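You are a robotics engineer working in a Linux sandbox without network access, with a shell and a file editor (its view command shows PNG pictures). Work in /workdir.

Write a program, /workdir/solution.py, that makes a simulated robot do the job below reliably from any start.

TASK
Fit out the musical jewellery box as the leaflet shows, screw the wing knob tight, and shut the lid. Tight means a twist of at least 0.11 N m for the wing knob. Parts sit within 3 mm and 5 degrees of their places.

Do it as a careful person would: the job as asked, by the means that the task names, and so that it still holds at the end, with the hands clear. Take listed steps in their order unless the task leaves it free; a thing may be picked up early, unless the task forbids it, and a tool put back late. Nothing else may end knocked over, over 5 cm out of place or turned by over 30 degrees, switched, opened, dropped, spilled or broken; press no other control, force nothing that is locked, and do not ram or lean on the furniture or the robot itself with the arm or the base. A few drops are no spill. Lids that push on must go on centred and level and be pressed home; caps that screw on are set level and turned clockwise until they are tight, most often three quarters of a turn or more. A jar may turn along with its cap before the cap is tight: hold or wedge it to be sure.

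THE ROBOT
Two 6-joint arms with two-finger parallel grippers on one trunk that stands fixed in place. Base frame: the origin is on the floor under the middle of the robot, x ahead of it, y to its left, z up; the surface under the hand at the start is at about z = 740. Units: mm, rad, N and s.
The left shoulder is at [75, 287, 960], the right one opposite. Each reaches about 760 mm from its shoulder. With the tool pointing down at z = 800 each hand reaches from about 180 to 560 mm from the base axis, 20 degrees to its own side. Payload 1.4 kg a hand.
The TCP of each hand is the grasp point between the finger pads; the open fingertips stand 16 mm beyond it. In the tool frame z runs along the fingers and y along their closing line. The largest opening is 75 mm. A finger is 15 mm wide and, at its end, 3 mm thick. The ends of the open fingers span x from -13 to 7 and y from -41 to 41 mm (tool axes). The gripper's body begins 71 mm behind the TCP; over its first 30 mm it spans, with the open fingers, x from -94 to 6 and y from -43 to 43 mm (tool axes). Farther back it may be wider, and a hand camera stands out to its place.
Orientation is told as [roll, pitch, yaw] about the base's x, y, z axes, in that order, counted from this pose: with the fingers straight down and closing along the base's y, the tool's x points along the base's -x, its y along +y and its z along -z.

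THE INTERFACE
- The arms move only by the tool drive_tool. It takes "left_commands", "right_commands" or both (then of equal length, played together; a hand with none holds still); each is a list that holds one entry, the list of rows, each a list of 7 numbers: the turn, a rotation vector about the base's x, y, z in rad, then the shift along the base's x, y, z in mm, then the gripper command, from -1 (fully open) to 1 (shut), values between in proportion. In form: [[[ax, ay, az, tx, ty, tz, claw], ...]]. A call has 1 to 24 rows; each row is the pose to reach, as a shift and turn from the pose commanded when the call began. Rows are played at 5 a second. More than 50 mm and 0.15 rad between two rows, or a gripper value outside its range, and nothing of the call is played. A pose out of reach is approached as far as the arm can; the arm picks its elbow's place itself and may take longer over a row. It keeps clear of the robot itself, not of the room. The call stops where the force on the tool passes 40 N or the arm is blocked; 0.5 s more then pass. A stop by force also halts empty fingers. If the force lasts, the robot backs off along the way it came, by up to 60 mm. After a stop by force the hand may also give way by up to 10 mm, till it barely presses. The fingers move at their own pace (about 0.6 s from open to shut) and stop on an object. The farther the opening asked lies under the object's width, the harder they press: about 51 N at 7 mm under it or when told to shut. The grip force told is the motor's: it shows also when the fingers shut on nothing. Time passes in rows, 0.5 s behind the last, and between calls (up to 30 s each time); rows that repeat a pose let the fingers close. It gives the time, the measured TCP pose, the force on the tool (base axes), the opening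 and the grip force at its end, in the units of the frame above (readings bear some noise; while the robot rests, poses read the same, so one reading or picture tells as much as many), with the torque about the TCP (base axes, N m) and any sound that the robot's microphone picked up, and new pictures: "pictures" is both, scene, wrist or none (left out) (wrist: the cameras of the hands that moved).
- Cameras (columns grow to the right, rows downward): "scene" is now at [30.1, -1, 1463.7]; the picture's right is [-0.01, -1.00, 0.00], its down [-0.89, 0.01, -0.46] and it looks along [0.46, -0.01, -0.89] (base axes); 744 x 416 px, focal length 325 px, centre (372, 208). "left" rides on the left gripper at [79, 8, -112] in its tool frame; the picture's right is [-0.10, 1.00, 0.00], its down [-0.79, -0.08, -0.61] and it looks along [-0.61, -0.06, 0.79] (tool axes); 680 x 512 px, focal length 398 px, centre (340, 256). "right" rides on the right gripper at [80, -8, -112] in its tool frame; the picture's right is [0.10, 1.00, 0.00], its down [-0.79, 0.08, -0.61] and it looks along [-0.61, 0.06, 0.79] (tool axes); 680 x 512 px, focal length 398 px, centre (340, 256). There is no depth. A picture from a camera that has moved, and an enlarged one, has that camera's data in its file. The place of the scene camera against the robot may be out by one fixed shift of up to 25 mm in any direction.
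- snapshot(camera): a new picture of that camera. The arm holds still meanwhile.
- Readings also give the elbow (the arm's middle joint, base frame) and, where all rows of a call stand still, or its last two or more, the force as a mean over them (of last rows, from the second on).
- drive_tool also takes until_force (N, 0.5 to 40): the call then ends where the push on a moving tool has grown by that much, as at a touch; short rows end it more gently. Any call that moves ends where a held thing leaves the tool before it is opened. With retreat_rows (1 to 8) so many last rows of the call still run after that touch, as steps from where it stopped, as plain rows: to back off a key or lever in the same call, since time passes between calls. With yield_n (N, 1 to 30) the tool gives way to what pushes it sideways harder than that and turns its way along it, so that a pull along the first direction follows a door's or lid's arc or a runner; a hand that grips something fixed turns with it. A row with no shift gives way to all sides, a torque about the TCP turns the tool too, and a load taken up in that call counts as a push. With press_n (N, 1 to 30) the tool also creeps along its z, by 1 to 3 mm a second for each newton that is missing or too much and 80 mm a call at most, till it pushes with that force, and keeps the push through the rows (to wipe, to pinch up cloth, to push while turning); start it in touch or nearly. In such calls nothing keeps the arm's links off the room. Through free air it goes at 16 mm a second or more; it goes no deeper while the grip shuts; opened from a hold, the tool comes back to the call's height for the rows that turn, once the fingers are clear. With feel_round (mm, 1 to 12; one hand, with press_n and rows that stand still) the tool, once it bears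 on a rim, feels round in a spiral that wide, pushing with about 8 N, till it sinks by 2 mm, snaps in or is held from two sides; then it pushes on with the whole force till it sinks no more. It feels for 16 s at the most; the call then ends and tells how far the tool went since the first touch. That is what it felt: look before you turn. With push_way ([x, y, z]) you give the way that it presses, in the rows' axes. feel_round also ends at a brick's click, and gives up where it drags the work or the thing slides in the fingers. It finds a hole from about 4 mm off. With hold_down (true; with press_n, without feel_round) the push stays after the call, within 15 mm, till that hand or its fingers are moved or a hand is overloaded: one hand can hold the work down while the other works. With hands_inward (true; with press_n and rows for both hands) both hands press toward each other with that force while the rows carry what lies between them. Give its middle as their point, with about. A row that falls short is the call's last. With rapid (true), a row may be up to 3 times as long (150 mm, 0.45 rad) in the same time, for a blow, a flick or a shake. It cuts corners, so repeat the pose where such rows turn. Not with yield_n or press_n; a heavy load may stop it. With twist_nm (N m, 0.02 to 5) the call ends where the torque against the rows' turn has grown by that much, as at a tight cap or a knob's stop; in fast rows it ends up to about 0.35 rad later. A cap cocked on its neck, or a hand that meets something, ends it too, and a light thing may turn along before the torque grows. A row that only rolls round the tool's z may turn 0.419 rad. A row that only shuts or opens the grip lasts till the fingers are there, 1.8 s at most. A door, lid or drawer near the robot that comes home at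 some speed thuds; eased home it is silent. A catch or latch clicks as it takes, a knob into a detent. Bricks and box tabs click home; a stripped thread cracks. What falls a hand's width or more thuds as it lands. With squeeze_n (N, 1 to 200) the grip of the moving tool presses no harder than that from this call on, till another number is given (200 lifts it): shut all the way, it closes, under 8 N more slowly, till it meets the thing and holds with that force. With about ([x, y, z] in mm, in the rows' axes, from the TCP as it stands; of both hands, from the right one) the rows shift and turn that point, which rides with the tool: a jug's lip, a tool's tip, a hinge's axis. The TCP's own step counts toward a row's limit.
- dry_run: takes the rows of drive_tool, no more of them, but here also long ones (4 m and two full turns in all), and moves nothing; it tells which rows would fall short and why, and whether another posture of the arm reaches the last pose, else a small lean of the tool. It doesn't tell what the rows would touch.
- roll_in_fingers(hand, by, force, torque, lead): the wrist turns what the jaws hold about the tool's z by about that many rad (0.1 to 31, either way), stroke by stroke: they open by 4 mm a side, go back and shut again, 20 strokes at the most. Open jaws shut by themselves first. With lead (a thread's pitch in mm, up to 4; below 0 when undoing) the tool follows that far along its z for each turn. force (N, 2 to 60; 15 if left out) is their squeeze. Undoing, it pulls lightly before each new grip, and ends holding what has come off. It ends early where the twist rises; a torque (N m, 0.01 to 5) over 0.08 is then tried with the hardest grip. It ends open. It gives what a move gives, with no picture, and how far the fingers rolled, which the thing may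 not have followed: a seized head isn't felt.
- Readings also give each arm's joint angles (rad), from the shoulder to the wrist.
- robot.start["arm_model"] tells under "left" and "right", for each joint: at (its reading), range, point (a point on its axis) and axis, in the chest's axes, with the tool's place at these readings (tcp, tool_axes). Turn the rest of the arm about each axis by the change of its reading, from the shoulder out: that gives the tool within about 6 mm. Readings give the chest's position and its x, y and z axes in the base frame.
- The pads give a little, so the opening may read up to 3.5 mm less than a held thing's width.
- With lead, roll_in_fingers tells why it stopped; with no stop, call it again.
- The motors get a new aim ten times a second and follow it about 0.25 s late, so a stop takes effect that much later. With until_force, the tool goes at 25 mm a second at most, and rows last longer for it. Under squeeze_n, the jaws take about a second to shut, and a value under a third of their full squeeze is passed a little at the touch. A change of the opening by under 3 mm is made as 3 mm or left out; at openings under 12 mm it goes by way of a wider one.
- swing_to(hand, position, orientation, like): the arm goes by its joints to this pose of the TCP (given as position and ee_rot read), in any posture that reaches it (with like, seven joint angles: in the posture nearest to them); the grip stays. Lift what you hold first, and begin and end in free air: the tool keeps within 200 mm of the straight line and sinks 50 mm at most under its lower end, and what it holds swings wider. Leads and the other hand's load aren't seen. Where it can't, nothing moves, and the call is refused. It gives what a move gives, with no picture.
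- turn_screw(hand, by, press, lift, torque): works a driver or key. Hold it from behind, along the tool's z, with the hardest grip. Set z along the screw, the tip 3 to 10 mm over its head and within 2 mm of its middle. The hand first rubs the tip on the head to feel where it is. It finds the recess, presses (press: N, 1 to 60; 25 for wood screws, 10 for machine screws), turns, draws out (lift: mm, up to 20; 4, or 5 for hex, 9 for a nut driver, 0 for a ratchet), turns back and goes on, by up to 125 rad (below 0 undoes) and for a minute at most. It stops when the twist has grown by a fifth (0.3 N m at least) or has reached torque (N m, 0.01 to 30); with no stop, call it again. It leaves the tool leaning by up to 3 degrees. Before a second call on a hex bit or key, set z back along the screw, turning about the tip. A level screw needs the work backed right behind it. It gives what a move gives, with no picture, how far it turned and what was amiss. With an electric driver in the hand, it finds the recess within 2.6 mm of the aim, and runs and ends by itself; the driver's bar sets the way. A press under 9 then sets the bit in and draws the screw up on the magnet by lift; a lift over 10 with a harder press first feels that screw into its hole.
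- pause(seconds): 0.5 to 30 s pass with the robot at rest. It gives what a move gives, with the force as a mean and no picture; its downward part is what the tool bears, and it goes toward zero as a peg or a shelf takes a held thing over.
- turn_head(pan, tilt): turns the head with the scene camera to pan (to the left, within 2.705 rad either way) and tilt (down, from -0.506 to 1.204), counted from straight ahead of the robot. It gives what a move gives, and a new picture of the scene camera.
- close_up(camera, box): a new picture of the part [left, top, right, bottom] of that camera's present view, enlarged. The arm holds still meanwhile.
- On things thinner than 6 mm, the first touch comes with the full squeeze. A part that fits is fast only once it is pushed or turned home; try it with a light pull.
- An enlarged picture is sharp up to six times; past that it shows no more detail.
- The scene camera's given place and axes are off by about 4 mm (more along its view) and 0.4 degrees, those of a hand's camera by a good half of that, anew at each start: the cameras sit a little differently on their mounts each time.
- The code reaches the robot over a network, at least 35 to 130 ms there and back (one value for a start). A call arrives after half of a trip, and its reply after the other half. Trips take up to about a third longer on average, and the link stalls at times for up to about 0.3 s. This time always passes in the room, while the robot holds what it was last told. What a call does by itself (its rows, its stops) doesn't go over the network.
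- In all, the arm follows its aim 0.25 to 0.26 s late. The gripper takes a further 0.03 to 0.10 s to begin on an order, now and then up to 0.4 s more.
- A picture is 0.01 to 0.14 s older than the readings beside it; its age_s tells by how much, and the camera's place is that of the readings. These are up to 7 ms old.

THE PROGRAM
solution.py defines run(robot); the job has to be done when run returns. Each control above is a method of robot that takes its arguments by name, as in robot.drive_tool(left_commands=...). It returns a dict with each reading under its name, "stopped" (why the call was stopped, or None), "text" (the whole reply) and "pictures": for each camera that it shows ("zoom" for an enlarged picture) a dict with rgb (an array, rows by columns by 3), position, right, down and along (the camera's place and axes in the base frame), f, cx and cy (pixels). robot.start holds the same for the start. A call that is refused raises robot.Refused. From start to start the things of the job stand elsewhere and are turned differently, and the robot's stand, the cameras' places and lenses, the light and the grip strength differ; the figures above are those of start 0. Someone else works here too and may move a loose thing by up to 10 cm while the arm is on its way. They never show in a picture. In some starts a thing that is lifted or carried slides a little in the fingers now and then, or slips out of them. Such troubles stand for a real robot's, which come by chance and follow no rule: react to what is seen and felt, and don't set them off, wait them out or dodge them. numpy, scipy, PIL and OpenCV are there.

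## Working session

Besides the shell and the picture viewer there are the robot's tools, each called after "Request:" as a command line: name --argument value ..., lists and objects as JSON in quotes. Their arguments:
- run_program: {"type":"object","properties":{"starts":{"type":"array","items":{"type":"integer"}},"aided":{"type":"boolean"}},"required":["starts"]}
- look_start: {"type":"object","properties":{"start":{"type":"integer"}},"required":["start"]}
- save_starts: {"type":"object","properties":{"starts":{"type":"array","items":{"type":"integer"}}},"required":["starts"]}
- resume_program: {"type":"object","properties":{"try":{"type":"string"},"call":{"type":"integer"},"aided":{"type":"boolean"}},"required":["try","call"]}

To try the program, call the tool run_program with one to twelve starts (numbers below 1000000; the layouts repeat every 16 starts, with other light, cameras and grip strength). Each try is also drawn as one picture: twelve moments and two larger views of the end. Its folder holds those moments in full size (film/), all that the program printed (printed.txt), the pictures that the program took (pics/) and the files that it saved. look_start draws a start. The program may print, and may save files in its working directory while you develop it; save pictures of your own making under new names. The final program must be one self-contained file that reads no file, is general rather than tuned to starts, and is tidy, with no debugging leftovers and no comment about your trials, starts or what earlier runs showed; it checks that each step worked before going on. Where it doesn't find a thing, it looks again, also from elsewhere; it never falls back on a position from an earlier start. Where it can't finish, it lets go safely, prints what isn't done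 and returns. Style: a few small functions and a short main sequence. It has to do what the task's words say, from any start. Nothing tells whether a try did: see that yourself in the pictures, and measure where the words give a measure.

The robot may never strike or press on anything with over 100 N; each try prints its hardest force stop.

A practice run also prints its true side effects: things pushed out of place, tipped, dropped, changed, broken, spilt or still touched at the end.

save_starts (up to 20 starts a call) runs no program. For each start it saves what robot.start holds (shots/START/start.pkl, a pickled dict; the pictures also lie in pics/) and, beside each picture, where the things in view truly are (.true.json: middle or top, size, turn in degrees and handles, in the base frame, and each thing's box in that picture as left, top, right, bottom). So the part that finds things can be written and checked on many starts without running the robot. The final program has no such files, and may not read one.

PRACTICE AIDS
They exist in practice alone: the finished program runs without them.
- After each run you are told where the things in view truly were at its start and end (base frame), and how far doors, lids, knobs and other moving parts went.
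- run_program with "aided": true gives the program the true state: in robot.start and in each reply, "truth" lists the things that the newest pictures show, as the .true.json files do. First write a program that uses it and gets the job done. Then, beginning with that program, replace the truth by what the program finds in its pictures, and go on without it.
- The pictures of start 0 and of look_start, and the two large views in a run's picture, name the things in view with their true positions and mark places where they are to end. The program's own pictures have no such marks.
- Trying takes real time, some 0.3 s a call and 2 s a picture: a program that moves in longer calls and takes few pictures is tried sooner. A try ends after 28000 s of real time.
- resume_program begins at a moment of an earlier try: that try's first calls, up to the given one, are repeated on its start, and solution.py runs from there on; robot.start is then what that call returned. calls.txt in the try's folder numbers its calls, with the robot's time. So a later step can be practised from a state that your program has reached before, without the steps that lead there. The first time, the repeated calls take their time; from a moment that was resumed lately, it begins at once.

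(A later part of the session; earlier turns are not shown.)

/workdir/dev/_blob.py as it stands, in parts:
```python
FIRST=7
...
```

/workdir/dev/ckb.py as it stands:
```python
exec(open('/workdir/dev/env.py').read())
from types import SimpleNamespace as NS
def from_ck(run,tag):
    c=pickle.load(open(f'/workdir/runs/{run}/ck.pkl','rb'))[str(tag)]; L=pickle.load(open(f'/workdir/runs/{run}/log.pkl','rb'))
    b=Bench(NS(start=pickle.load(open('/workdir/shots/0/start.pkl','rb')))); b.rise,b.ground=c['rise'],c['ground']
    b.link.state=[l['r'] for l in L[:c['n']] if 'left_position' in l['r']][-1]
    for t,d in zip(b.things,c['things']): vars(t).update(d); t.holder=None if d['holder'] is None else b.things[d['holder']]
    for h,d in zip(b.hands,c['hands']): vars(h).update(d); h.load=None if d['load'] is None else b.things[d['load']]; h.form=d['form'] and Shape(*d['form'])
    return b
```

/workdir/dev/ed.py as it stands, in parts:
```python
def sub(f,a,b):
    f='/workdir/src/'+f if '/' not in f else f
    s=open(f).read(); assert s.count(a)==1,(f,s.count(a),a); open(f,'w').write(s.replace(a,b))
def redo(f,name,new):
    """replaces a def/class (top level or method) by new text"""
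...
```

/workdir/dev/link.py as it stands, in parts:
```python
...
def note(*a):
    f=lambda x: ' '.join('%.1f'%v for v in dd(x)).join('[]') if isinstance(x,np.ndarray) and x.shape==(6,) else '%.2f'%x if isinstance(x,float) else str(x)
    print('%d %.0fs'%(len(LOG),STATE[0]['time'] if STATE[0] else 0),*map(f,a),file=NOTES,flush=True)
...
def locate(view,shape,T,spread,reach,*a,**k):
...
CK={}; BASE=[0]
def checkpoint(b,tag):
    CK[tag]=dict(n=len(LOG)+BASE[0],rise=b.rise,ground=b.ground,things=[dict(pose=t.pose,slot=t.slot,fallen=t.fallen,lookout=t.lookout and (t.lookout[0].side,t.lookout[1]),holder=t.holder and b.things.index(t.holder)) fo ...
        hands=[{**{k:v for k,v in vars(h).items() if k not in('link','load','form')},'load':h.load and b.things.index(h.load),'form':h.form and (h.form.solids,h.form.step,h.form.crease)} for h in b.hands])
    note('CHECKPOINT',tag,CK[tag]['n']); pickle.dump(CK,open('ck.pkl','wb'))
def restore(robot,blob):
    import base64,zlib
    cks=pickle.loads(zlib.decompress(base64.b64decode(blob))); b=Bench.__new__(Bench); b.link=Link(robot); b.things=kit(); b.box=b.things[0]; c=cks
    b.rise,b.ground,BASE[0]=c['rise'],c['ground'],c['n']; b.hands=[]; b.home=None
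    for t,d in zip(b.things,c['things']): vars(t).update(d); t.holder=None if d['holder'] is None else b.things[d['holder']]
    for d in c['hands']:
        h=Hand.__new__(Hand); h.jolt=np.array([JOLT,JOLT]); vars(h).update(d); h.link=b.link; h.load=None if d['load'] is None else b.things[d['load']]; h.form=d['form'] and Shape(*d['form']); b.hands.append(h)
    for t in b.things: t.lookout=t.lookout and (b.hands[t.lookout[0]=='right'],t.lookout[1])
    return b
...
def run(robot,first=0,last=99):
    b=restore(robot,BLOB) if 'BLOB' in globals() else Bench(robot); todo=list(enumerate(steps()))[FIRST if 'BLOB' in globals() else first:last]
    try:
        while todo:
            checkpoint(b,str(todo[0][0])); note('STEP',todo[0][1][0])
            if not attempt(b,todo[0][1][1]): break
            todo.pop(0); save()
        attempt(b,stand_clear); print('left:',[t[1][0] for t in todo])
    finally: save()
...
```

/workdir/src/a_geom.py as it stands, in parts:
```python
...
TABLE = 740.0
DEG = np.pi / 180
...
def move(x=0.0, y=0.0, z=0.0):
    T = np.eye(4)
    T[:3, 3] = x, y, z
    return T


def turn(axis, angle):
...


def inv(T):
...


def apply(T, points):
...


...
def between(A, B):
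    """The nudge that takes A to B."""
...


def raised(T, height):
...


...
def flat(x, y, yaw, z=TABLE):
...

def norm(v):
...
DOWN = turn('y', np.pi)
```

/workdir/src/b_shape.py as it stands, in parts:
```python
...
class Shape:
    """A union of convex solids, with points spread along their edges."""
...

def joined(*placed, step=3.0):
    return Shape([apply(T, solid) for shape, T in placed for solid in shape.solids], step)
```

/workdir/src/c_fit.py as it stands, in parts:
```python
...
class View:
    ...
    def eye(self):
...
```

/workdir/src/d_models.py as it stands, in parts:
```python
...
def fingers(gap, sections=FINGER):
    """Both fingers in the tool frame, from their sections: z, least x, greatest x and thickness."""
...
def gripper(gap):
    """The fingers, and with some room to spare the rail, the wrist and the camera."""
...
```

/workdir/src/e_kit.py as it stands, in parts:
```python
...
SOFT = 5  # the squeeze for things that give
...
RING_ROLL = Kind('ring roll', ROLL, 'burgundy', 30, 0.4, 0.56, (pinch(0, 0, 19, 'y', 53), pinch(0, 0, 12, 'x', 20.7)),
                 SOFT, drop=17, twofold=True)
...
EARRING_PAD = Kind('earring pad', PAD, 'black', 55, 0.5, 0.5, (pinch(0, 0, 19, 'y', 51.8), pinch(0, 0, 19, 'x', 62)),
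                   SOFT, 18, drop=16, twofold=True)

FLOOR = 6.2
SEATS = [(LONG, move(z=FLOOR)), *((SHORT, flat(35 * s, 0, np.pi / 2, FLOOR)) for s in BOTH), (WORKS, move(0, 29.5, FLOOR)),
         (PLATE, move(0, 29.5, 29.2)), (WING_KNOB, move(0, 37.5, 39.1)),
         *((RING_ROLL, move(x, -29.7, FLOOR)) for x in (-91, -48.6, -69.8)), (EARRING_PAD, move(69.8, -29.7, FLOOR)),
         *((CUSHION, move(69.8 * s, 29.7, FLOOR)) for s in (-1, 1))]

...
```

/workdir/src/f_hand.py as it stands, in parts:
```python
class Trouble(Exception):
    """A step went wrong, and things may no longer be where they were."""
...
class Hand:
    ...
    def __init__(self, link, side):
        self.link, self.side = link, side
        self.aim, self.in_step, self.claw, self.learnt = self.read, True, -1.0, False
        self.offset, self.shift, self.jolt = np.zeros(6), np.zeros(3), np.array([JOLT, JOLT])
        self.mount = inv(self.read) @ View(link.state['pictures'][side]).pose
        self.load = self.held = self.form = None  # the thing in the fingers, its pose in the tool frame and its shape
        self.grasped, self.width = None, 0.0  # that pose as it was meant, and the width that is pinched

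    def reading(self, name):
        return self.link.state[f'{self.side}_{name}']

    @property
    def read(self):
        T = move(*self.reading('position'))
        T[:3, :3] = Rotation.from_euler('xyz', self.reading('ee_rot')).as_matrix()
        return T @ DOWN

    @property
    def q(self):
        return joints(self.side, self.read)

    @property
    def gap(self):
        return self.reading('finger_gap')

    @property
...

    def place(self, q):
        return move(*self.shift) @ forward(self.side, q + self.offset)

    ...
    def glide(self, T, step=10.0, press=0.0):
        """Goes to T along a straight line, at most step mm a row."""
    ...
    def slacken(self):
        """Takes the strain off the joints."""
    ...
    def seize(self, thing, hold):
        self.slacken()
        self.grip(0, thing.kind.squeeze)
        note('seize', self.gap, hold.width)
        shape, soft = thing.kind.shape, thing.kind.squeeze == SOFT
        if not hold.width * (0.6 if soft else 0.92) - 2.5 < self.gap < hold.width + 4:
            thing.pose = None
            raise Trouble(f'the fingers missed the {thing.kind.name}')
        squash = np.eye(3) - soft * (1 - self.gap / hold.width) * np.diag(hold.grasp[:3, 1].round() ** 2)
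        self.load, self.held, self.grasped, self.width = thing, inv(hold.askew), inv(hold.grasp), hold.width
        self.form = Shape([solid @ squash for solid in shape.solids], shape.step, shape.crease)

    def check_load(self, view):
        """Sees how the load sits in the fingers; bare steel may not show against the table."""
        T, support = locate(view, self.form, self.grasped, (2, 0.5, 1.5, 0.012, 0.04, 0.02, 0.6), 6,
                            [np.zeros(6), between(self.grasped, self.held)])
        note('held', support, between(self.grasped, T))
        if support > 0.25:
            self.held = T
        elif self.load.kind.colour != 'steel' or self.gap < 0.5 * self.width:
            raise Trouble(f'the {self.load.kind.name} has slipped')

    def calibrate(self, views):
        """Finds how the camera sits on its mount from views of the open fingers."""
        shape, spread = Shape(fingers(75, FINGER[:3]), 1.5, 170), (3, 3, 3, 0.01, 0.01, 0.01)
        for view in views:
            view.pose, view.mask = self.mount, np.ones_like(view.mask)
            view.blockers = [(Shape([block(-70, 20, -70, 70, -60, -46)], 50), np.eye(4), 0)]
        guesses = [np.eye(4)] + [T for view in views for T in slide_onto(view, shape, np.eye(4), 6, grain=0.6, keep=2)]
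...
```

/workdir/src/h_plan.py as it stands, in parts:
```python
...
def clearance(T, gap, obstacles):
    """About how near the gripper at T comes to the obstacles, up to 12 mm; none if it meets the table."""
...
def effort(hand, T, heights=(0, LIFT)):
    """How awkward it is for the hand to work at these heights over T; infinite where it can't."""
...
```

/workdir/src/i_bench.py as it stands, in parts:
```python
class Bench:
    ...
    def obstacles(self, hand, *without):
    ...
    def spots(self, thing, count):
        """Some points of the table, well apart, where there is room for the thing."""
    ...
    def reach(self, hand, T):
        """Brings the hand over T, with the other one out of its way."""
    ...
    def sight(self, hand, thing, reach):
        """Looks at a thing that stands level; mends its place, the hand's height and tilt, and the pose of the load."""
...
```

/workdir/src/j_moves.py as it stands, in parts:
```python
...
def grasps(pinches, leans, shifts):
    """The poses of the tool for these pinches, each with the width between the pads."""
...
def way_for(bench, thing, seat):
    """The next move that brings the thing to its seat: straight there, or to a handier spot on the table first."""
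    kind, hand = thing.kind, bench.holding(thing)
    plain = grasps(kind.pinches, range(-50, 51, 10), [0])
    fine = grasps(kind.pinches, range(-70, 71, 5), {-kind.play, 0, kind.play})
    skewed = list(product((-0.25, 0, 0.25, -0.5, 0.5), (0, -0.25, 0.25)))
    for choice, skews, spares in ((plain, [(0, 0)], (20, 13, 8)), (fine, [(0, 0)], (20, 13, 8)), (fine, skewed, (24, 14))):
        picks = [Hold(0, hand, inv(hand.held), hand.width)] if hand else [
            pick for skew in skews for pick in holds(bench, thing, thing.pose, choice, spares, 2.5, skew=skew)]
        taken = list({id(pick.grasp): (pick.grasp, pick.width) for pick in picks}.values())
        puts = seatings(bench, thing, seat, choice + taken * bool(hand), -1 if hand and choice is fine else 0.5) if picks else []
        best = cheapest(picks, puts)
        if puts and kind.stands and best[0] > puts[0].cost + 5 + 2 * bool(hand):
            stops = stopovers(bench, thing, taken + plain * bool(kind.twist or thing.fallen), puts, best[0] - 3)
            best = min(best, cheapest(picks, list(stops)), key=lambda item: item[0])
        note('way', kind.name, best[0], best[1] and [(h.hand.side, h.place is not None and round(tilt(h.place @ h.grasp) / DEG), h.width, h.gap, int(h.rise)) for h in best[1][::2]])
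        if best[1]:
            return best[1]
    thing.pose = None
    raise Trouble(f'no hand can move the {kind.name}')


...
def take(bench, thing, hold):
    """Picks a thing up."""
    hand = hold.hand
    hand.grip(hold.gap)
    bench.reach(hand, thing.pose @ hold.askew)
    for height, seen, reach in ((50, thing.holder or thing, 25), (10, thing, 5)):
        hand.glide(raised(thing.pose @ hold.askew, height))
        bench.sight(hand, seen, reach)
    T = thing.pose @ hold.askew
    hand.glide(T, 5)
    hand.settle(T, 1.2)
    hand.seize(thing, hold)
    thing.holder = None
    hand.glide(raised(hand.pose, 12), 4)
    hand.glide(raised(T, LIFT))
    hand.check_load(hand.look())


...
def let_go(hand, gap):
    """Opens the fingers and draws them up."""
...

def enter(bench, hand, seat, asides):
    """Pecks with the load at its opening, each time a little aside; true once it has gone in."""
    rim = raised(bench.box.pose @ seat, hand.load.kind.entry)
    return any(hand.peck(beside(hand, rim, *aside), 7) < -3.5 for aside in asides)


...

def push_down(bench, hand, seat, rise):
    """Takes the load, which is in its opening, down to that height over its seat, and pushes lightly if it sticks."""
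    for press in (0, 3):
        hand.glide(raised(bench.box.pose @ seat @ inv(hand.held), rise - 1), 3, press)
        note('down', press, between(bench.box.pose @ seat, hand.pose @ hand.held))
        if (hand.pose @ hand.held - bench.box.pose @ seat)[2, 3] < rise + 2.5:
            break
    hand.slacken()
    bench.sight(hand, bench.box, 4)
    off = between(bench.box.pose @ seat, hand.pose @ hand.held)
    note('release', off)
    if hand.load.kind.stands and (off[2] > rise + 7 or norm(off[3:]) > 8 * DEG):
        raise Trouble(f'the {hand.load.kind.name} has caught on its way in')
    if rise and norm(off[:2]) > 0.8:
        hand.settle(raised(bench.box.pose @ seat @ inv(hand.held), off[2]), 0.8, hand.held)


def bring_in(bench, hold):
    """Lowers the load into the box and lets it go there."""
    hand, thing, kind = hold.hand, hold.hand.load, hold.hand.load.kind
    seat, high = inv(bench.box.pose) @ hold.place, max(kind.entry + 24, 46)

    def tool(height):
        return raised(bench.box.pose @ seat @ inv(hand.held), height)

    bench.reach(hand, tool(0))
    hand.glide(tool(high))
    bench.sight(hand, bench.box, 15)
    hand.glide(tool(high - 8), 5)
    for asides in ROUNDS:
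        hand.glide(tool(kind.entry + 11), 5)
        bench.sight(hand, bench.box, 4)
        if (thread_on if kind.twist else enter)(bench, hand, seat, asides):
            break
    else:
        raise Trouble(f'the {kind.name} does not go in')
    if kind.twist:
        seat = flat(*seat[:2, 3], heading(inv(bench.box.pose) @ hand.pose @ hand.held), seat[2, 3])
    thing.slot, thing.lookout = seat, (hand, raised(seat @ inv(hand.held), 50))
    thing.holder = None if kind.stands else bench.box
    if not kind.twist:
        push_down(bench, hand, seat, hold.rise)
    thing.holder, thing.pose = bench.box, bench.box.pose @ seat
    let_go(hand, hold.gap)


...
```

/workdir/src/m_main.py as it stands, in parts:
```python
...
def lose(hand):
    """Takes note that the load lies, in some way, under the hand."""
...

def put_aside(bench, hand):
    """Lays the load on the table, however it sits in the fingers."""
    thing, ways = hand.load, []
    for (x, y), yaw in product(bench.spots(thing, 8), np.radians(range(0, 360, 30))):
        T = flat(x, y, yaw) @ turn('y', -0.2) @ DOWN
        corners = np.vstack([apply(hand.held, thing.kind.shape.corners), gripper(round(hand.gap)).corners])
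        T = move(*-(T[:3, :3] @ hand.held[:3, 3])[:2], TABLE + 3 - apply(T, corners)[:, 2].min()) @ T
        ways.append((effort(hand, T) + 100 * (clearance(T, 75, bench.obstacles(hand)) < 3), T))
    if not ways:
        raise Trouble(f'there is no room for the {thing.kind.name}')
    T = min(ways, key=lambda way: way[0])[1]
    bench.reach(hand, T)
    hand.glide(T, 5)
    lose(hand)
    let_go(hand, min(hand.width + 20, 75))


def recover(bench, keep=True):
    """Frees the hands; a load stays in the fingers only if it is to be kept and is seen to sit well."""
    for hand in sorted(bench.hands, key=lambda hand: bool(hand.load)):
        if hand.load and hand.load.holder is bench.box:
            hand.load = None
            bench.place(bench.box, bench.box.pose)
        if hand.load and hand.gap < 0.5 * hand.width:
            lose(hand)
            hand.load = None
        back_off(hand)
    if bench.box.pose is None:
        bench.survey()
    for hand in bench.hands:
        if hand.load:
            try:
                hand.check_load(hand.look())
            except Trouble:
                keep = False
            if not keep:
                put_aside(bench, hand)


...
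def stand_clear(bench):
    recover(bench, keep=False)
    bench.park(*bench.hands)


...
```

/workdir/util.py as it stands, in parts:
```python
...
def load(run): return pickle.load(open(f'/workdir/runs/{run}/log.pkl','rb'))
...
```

```bash
cd /workdir && python3 - <<'E'
exec(open('/workdir/dev/ed.py').read())
sub('f_hand.py',"""        shape, soft = thing.kind.shape, thing.kind.squeeze == SOFT
        if not hold.width * (0.6 if soft else 0.92) - 2.5""","""        if not hold.width * (0.6 if thing.kind.squeeze == SOFT else 0.92) - 2.5""")
sub('f_hand.py',"""        squash = np.eye(3) - soft * (1 - self.gap / hold.width) * np.diag(hold.grasp[:3, 1].round() ** 2)
""","")
sub('f_hand.py',"""        self.form = Shape([solid @ squash for solid in shape.solids], shape.step, shape.crease)
""","")
sub('f_hand.py',"self.load = self.held = self.form = None  # the thing in the fingers, its pose in the tool frame and its shape","self.load = self.held = None  # the thing in the fingers and its pose in the tool frame")
sub('f_hand.py',"""    def place(self, q):""","""    @property
    def form(self):
        \"\"\"The shape of the load, which may be squashed between the fingers.\"\"\"
        kind = self.load.kind
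        return squashed(kind.shape, abs(self.held[1, :3]).argmax(), round(self.gap / self.width, 2) if kind.squeeze == SOFT else 1)

    def place(self, q):""")
sub('b_shape.py',"def joined(","""@cache
def squashed(shape, axis, ratio):
    return Shape([solid * np.where(np.arange(3) == axis, max(ratio, 0.5), 1) for solid in shape.solids], shape.step, shape.crease)


def joined(""")
redo('f_hand.py','check_load','''    def check_load(self, view):
        """Sees how the load sits in the fingers; bare steel may not show against the table."""
        T, support = locate(view, self.form, self.grasped, (2, 0.5, 1.5, 0.012, 0.04, 0.02, 0.6), 6,
                            [np.zeros(6), between(self.grasped, self.held)])
        if support < 0.5:
            slid, better = locate(view, self.form, self.held, (6, 0.5, 5, 0.02, 0.15, 0.03, 0.6), 12,
                                  [(0, 0, 0, 0, angle, 0) for angle in (0, -0.2, 0.2)])
            note('slid', support, better, between(self.grasped, slid))
            if better > max(support + 0.12, 0.35):
                self.grasped, T, support = slid, slid, better
        note('held', support, between(self.grasped, T))
        if support > 0.25:
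            self.held = T
        elif self.load.kind.colour != 'steel' or self.gap < 0.5 * self.width:
            raise Trouble(f'the {self.load.kind.name} has slipped')
''')
redo('j_moves.py','push_down','''def push_down(bench, hand, seat, rise):
    """Takes the load, which is in its opening, down to that height over its seat, and pushes lightly if it sticks."""
    for press in (0, 3):
        hand.glide(raised(bench.box.pose @ seat @ inv(hand.held), rise - 1), 3, press)
        note('down', press, between(bench.box.pose @ seat, hand.pose @ hand.held))
        if (hand.pose @ hand.held - bench.box.pose @ seat)[2, 3] < rise + 2.5:
            break
    hand.slacken()
    bench.sight(hand, bench.box, 4)
    off = between(bench.box.pose @ seat, hand.pose @ hand.held)
    note('release', off)
    if hand.load.kind.stands and (off[2] > rise + 7 or norm(off[3:]) > 8 * DEG):
        raise Trouble(f'the {hand.load.kind.name} has caught on its way in')
''')
sub('j_moves.py',"""    seat, high = inv(bench.box.pose) @ hold.place, max(kind.entry + 24, 46)
""","""    seat, high = inv(bench.box.pose) @ hold.place, max(kind.entry + 24, 46)
    outward = np.sign(round(seat[0, 3] - SIDE_BAY)) * (kind is RING_ROLL)  # an outer roll goes in free and then hugs its wall
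""".replace('- SIDE_BAY','+ BAY'))
sub('j_moves.py',"(bench, hand, seat, asides):\n            break","(bench, hand, move(-2.5 * outward) @ seat, asides):\n            break")
sub('j_moves.py',"push_down(bench, hand, seat, hold.rise)","push_down(bench, hand, move(2 * outward) @ seat, hold.rise)")
sub('e_kit.py',"FLOOR = 6.2\n","FLOOR, BAY = 6.2, 69.8  # the height of the box's floor, and how far out the middles of its end bays lie\n")
sub('e_kit.py',"move(x, -29.7, FLOOR)) for x in (-91, -48.6, -69.8)), (EARRING_PAD, move(69.8, -29.7, FLOOR)),","move(x - BAY, -29.7, FLOOR)) for x in (-21.3, 21.3, 0)), (EARRING_PAD, move(BAY, -29.7, FLOOR)),")
sub('e_kit.py',"move(69.8 * s, 29.7","move(BAY * s, 29.7")
sub('j_moves.py',"fine = grasps(kind.pinches, range(-70, 71, 5), {-kind.play, 0, kind.play})","fine = grasps(kind.pinches, range(-100, 101, 10) if thing.fallen else range(-70, 71, 5), {-kind.play, 0, kind.play})")
redo('m_main.py','put_aside','''def put_aside(bench, hand):
    """Sets the load on the table, upright if it can be, else however it sits in the fingers."""
    thing, ways = hand.load, []
    corners = np.vstack([apply(hand.held, thing.kind.shape.corners), gripper(round(hand.gap)).corners])
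    for (x, y), yaw, (extra, tool) in product(bench.spots(thing, 8), np.radians(range(0, 360, 30)),
                                              ((0, inv(hand.held)), (30, turn('y', -0.2) @ DOWN))):
        T = flat(x, y, yaw) @ tool
        T = move(*(x, y) - (T @ hand.held)[:2, 3], TABLE + 1 - apply(T, corners)[:, 2].min()) @ T
        ways.append((extra + effort(hand, T) + 100 * (clearance(T, 75, bench.obstacles(hand)) < 3), T))
    if not ways:
        raise Trouble(f'there is no room for the {thing.kind.name}')
    T = min(ways, key=lambda way: way[0])[1]
    bench.reach(hand, T)
    hand.glide(raised(T, 10))
    hand.glide(raised(T, -2), 3)
    lose(hand)
    let_go(hand, min(hand.width + 20, 75))
''')
sub('m_main.py',"""            if not keep:
                put_aside(bench, hand)""","""            if not keep and (hand.load.kind.stands or last):
                put_aside(bench, hand)""")
sub('m_main.py',"def recover(bench, keep=True):","def recover(bench, keep, last=False):")
sub('m_main.py',"recover(bench, keep=False)\n    bench.park","recover(bench, keep=False, last=True)\n    bench.park")
sub('/workdir/dev/link.py',",'form':h.form and (h.form.solids,h.form.step,h.form.crease)}","}")
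sub('/workdir/dev/link.py',"vars(h).update(d); h.link","d.pop('form',0); vars(h).update(d); h.link")
sub('/workdir/dev/link.py',"; h.form=d['form'] and Shape(*d['form'])","")
sub('/workdir/dev/ckb.py',"; h.form=d['form'] and Shape(*d['form'])","")
sub('/workdir/dev/link.py',"[FIRST if 'BLOB' in globals() else first:last]","[FIRST if 'BLOB' in globals() else first:last]; todo=[t for t in todo if t[0] not in SKIP]")
sub('/workdir/dev/link.py',"CK={};","SKIP=(); CK={};")
E
echo "SKIP=(3,4,5)" > dev/_soft.py; ./build.sh dev/_soft.py; python3 dev/undef.py; python3 dev/p.py 11
```

```text
undefined BLOB in run
undefined FIRST in run
unused ['TAG', 'TRUTH', 'run', 'sys', 'time']
11 div L40|div L30|div L20|mov R30|cov L40^3|kno L10>R30|rol L0^10|rol R40^10|rol R40^10|pad R10^10|pil R40^10|pil R20^10 41s
```

Request:
run_program --starts '[52,54,59,63]' --aided true

```text
start 52: the program ran to its end; ended at 1348 s after 726 calls; force stops 0; side effects: none; picture: runs/045_start52/film.png
truly, at the start (base frame, mm): jewellery box middle [521.0, 61.0, 757.0], turned -85.0 degrees; long divider middle [572.0, 331.0, 761.0], turned -4.0 degrees; short divider middle [569.0, 286.0, 761.0], turned -4.0 degrees; short divider middle [566.0, 241.0, 761.0], turned -4.0 degrees; music movement middle [503.0, -305.0, 757.0], turned -170.0 degrees; movement cover middle [533.0, 409.0, 756.0], turned -4.0 degrees; ring roll middle [384.0, -4.0, 757.0], turned -43.0 degrees; ring roll middle [482.0, -109.0, 757.0], turned 151.0 degrees; ring roll middle [373.0, -330.0, 757.0], turned -134.0 degrees; watch pillow middle [581.0, -210.0, 757.0], turned -168.0 degrees; watch pillow middle [571.0, -132.0, 757.0], turned -10.0 degrees; earring pad middle [779.0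, -351.0, 755.0], turned -32.0 degrees; wing knob middle [339.0, 199.0, 746.0], turned -142.0 degrees; card drawer middle [488.0, 604.0, 755.0], turned -87.0 degrees; card drawer middle [488.0, 715.0, 755.0], turned -94.0 degrees; parts rest middle [558.0, 407.0, 747.0], turned -4.0 degrees
truly, at the end (base frame, mm): jewellery box middle [481.0, -86.0, 757.0], turned -88.0 degrees; long divider middle [481.0, -86.0, 759.0], turned -88.0 degrees; short divider middle [480.0, -51.0, 759.0], turned 2.0 degrees; short divider middle [482.0, -121.0, 759.0], turned 2.0 degrees; music movement middle [503.0, -305.0, 757.0], turned -170.0 degrees; movement cover middle [533.0, 409.0, 756.0], turned -4.0 degrees; ring roll middle [448.0, 4.0, 762.0], turned -88.0 degrees; ring roll middle [450.0, -39.0, 762.0], turned 92.0 degrees; ring roll middle [449.0, -17.0, 762.0], turned 91.0 degrees; watch pillow middle [512.0, -156.0, 774.0], turned -88.0 degrees; watch pillow middle [510.0, -16.0, 763.0], turned 92.0 degrees; earring pad middle [452.0, -158.0, 761.0], turned 91.0 degrees; wing knob middle [339.0, 199.0, 746.0], turned -142.0 degrees; card drawer middle [488.0, 604.0, 755.0], turned -87.0 degrees; card drawer middle [488.0, 715.0, 755.0], turned -94.0 degrees
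truly, parts that move: jewellery box glass lid turns from 0 (shut) to 180 (open) degrees: 180 at the start, -0 to 180 on the way, -0 at the end
the earring pad is not to be seen in the right hand
the earring pad has slipped
the earring pad is not to be seen in the right hand
the left hand does not reach there
left: []

start 54: the program ran to its end; ended at 1062 s after 696 calls; force stops 0; side effects: none; picture: runs/045_start54/film.png
truly, at the start (base frame, mm): jewellery box middle [507.0, -33.0, 757.0], turned -174.0 degrees; long divider middle [353.0, 208.0, 761.0], turned -13.0 degrees; short divider middle [342.0, 164.0, 761.0], turned -13.0 degrees; short divider middle [332.0, 120.0, 761.0], turned -13.0 degrees; music movement middle [305.0, -313.0, 757.0], turned 11.0 degrees; movement cover middle [510.0, 317.0, 756.0], turned 24.0 degrees; ring roll middle [285.0, -143.0, 757.0], turned -17.0 degrees; ring roll middle [386.0, -300.0, 757.0], turned 93.0 degrees; ring roll middle [331.0, -140.0, 757.0], turned -2.0 degrees; watch pillow middle [492.0, -400.0, 757.0], turned 156.0 degrees; watch pillow middle [588.0, -303.0, 757.0], turned 175.0 degrees; earring pad middle [392.0, -381.0, 755.0], turned 10.0 degrees; wing knob middle [427.0, 368.0, 746.0], turned -83.0 degrees; divider rack middle [342.0, 164.0, 748.0], turned -103.0 degrees; jewellery box glass lid middle [520.0, -167.0, 753.0], turned to 180.0 degrees (shut 0.0, open 180.0)
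truly, at the end (base frame, mm): jewellery box middle [509.0, -29.0, 757.0], turned -178.0 degrees; long divider middle [509.0, -29.0, 759.0], turned 2.0 degrees; short divider middle [543.0, -28.0, 759.0], turned -88.0 degrees; short divider middle [474.0, -30.0, 759.0], turned 92.0 degrees; music movement middle [305.0, -313.0, 757.0], turned 11.0 degrees; movement cover middle [510.0, 317.0, 756.0], turned 24.0 degrees; ring roll middle [555.0, 3.0, 762.0], turned 2.0 degrees; ring roll middle [576.0, 4.0, 762.0], turned -178.0 degrees; ring roll middle [598.0, 3.0, 762.0], turned -178.0 degrees; watch pillow middle [440.0, -58.0, 763.0], turned 2.0 degrees; watch pillow middle [579.0, -56.0, 763.0], turned -178.0 degrees; earring pad middle [437.0, -2.0, 761.0], turned 2.0 degrees; wing knob middle [427.0, 368.0, 746.0], turned -83.0 degrees; card drawer middle [388.0, 504.0, 755.0], turned -87.0 degrees; card drawer middle [388.0, 615.0, 755.0], turned -94.0 degrees; brooch pad middle [520.0, 505.0, 751.0], turned -87.0 degrees
truly, parts that move: jewellery box glass lid turns from 0 (shut) to 180 (open) degrees: 180 at the start, -0 to 180 on the way, -0 at the end
left: []

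start 59: the program ran to its end; ended at 1111 s after 707 calls; force stops 0; side effects: none; picture: runs/045_start59/film.png
truly, at the start (base frame, mm): jewellery box middle [503.0, -44.0, 757.0], turned -96.0 degrees; long divider middle [566.0, 255.0, 761.0], turned -9.0 degrees; short divider middle [558.0, 211.0, 761.0], turned -9.0 degrees; short divider middle [551.0, 166.0, 761.0], turned -9.0 degrees; music movement middle [321.0, -312.0, 757.0], turned -119.0 degrees; movement cover middle [528.0, 367.0, 756.0], turned -25.0 degrees; ring roll middle [376.0, -22.0, 757.0], turned 168.0 degrees; ring roll middle [594.0, -259.0, 757.0], turned 117.0 degrees; ring roll middle [626.0, -320.0, 757.0], turned -52.0 degrees; watch pillow middle [466.0, -262.0, 757.0], turned 168.0 degrees; watch pillow middle [320.0, -189.0, 757.0], turned -109.0 degrees; earring pad middle [488.0, -351.0, 755.0], turned 26.0 degrees; wing knob middle [335.0, 162.0, 746.0], turned -39.0 degrees; divider rack middle [558.0, 211.0, 748.0], turned -99.0 degrees; jewellery box glass lid middle [636.0, -58.0, 753.0], turned to 180.0 degrees (shut 0.0, open 180.0); parts rest middle [551.0, 357.0, 747.0], turned -25.0 degrees
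truly, at the end (base frame, mm): jewellery box middle [470.0, -48.0, 757.0], turned -98.0 degrees; long divider middle [470.0, -47.0, 759.0], turned -98.0 degrees; short divider middle [475.0, -12.0, 759.0], turned -8.0 degrees; short divider middle [465.0, -82.0, 759.0], turned -8.0 degrees; music movement middle [321.0, -312.0, 757.0], turned -119.0 degrees; movement cover middle [528.0, 367.0, 756.0], turned -25.0 degrees; ring roll middle [452.0, 47.0, 762.0], turned 82.0 degrees; ring roll middle [447.0, 6.0, 762.0], turned -97.0 degrees; ring roll middle [450.0, 26.0, 762.0], turned 83.0 degrees; watch pillow middle [488.0, -119.0, 763.0], turned 82.0 degrees; watch pillow middle [508.0, 19.0, 763.0], turned -97.0 degrees; earring pad middle [431.0, -113.0, 761.0], turned 82.0 degrees; wing knob middle [335.0, 162.0, 746.0], turned -39.0 degrees; card drawer middle [438.0, 554.0, 755.0], turned -87.0 degrees; card drawer middle [438.0, 665.0, 755.0], turned -94.0 degrees; brooch pad middle [570.0, 555.0, 751.0], turned -87.0 degrees
truly, parts that move: jewellery box glass lid turns from 0 (shut) to 180 (open) degrees: 180 at the start, -0 to 180 on the way, -0 at the end
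left: []

start 63: the program ran to its end; ended at 1021 s after 581 calls; force stops 0; side effects: none; picture: runs/045_start63/film.png
truly, at the start (base frame, mm): jewellery box middle [514.0, -84.0, 757.0], turned -91.0 degrees; long divider middle [472.0, 171.0, 761.0], turned 13.0 degrees; short divider middle [482.0, 127.0, 761.0], turned 13.0 degrees; short divider middle [491.0, 83.0, 761.0], turned 13.0 degrees; music movement middle [542.0, -379.0, 757.0], turned 46.0 degrees; movement cover middle [498.0, 258.0, 756.0], turned -2.0 degrees; ring roll middle [626.0, -324.0, 757.0], turned -92.0 degrees; ring roll middle [409.0, -130.0, 757.0], turned 176.0 degrees; ring roll middle [599.0, -267.0, 757.0], turned 114.0 degrees; watch pillow middle [305.0, -240.0, 757.0], turned -136.0 degrees; watch pillow middle [708.0, -369.0, 757.0], turned 14.0 degrees; earring pad middle [498.0, -466.0, 755.0], turned -176.0 degrees; wing knob middle [459.0, 352.0, 746.0], turned -170.0 degrees; card drawer middle [438.0, 454.0, 755.0], turned -87.0 degrees; card drawer middle [438.0, 565.0, 755.0], turned -94.0 degrees; brooch pad middle [570.0, 455.0, 751.0], turned -87.0 degrees
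truly, at the end (base frame, mm): jewellery box middle [483.0, -96.0, 757.0], turned -92.0 degrees; long divider middle [483.0, -95.0, 759.0], turned 88.0 degrees; short divider middle [484.0, -61.0, 759.0], turned -1.0 degrees; short divider middle [482.0, -131.0, 759.0], turned -2.0 degrees; music movement middle [542.0, -379.0, 757.0], turned 46.0 degrees; movement cover middle [498.0, 258.0, 756.0], turned -2.0 degrees; ring roll middle [456.0, -25.0, 762.0], turned -91.0 degrees; ring roll middle [456.0, -3.0, 762.0], turned -91.0 degrees; ring roll middle [455.0, -47.0, 762.0], turned -92.0 degrees; watch pillow middle [516.0, -25.0, 763.0], turned -91.0 degrees; watch pillow middle [511.0, -166.0, 763.0], turned 87.0 degrees; earring pad middle [450.0, -165.0, 761.0], turned -92.0 degrees; wing knob middle [459.0, 352.0, 746.0], turned -170.0 degrees; card drawer middle [438.0, 454.0, 755.0], turned -87.0 degrees; card drawer middle [438.0, 565.0, 755.0], turned -94.0 degrees; brooch pad middle [570.0, 455.0, 751.0], turned -87.0 degrees
truly, parts that move: jewellery box glass lid turns from 0 (shut) to 180 (open) degrees: 180 at the start, -0 to 180 on the way, -0 at the end
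left: []
```

```bash
cd /workdir; wc -l src/*.py; ls dev; ls runs | tail -12; cat build.sh; wc runs/045_start52/notes.txt
```

```text
    72 src/a_geom.py
   102 src/b_shape.py
   188 src/c_fit.py
    77 src/d_models.py
    62 src/e_arm.py
    82 src/e_kit.py
   221 src/f_hand.py
   167 src/g_find.py
    61 src/h_plan.py
   193 src/i_bench.py
   328 src/j_moves.py
    92 src/k_knob.py
   268 src/l_lid.py
   112 src/m_main.py
  2025 total
_blob.py
_lid.py
_six.py
_soft.py
an2.py
base0.py
base1.py
blob.py
c_box.py
c_box2.py
c_err.py
c_grip.py
c_parts.py
ckb.py
e1.py
e10.py
e11.py
e12.py
e13.py
e14.py
e15.py
e16.py
e17.py
e18.py
e2.py
e3.py
e4.py
e5.py
e6.py
e7.py
e8.py
e9.py
ed.py
env.py
f.py
fake.py
fg.py
fh.py
jl.py
kin0.py
kin1.py
l.py
layouts.pkl
layouts.py
link.py
mk.py
p.py
rf.py
surveyed.pkl
surveyed0.pkl
surveyed1.pkl
surveyed10.pkl
surveyed11.pkl
surveyed12.pkl
surveyed13.pkl
surveyed14.pkl
surveyed15.pkl
surveyed2.pkl
surveyed3.pkl
surveyed4.pkl
surveyed5.pkl
surveyed6.pkl
surveyed7.pkl
surveyed8.pkl
surveyed9.pkl
sv.py
th.py
tools.py
tr.py
undef.py
x1.py
041_start27
042_start36
042_start38
042_start43
042_start47
043_start43
044_start43
045_start52
045_start54
045_start59
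045_start63
tmp
#!/bin/bash
cd /workdir; cat src/*.py dev/link.py "$@" > solution.py; python3 -c "import ast;ast.parse(open('/workdir/solution.py').read())"
  294  3093 15721 runs/045_start52/notes.txt
```

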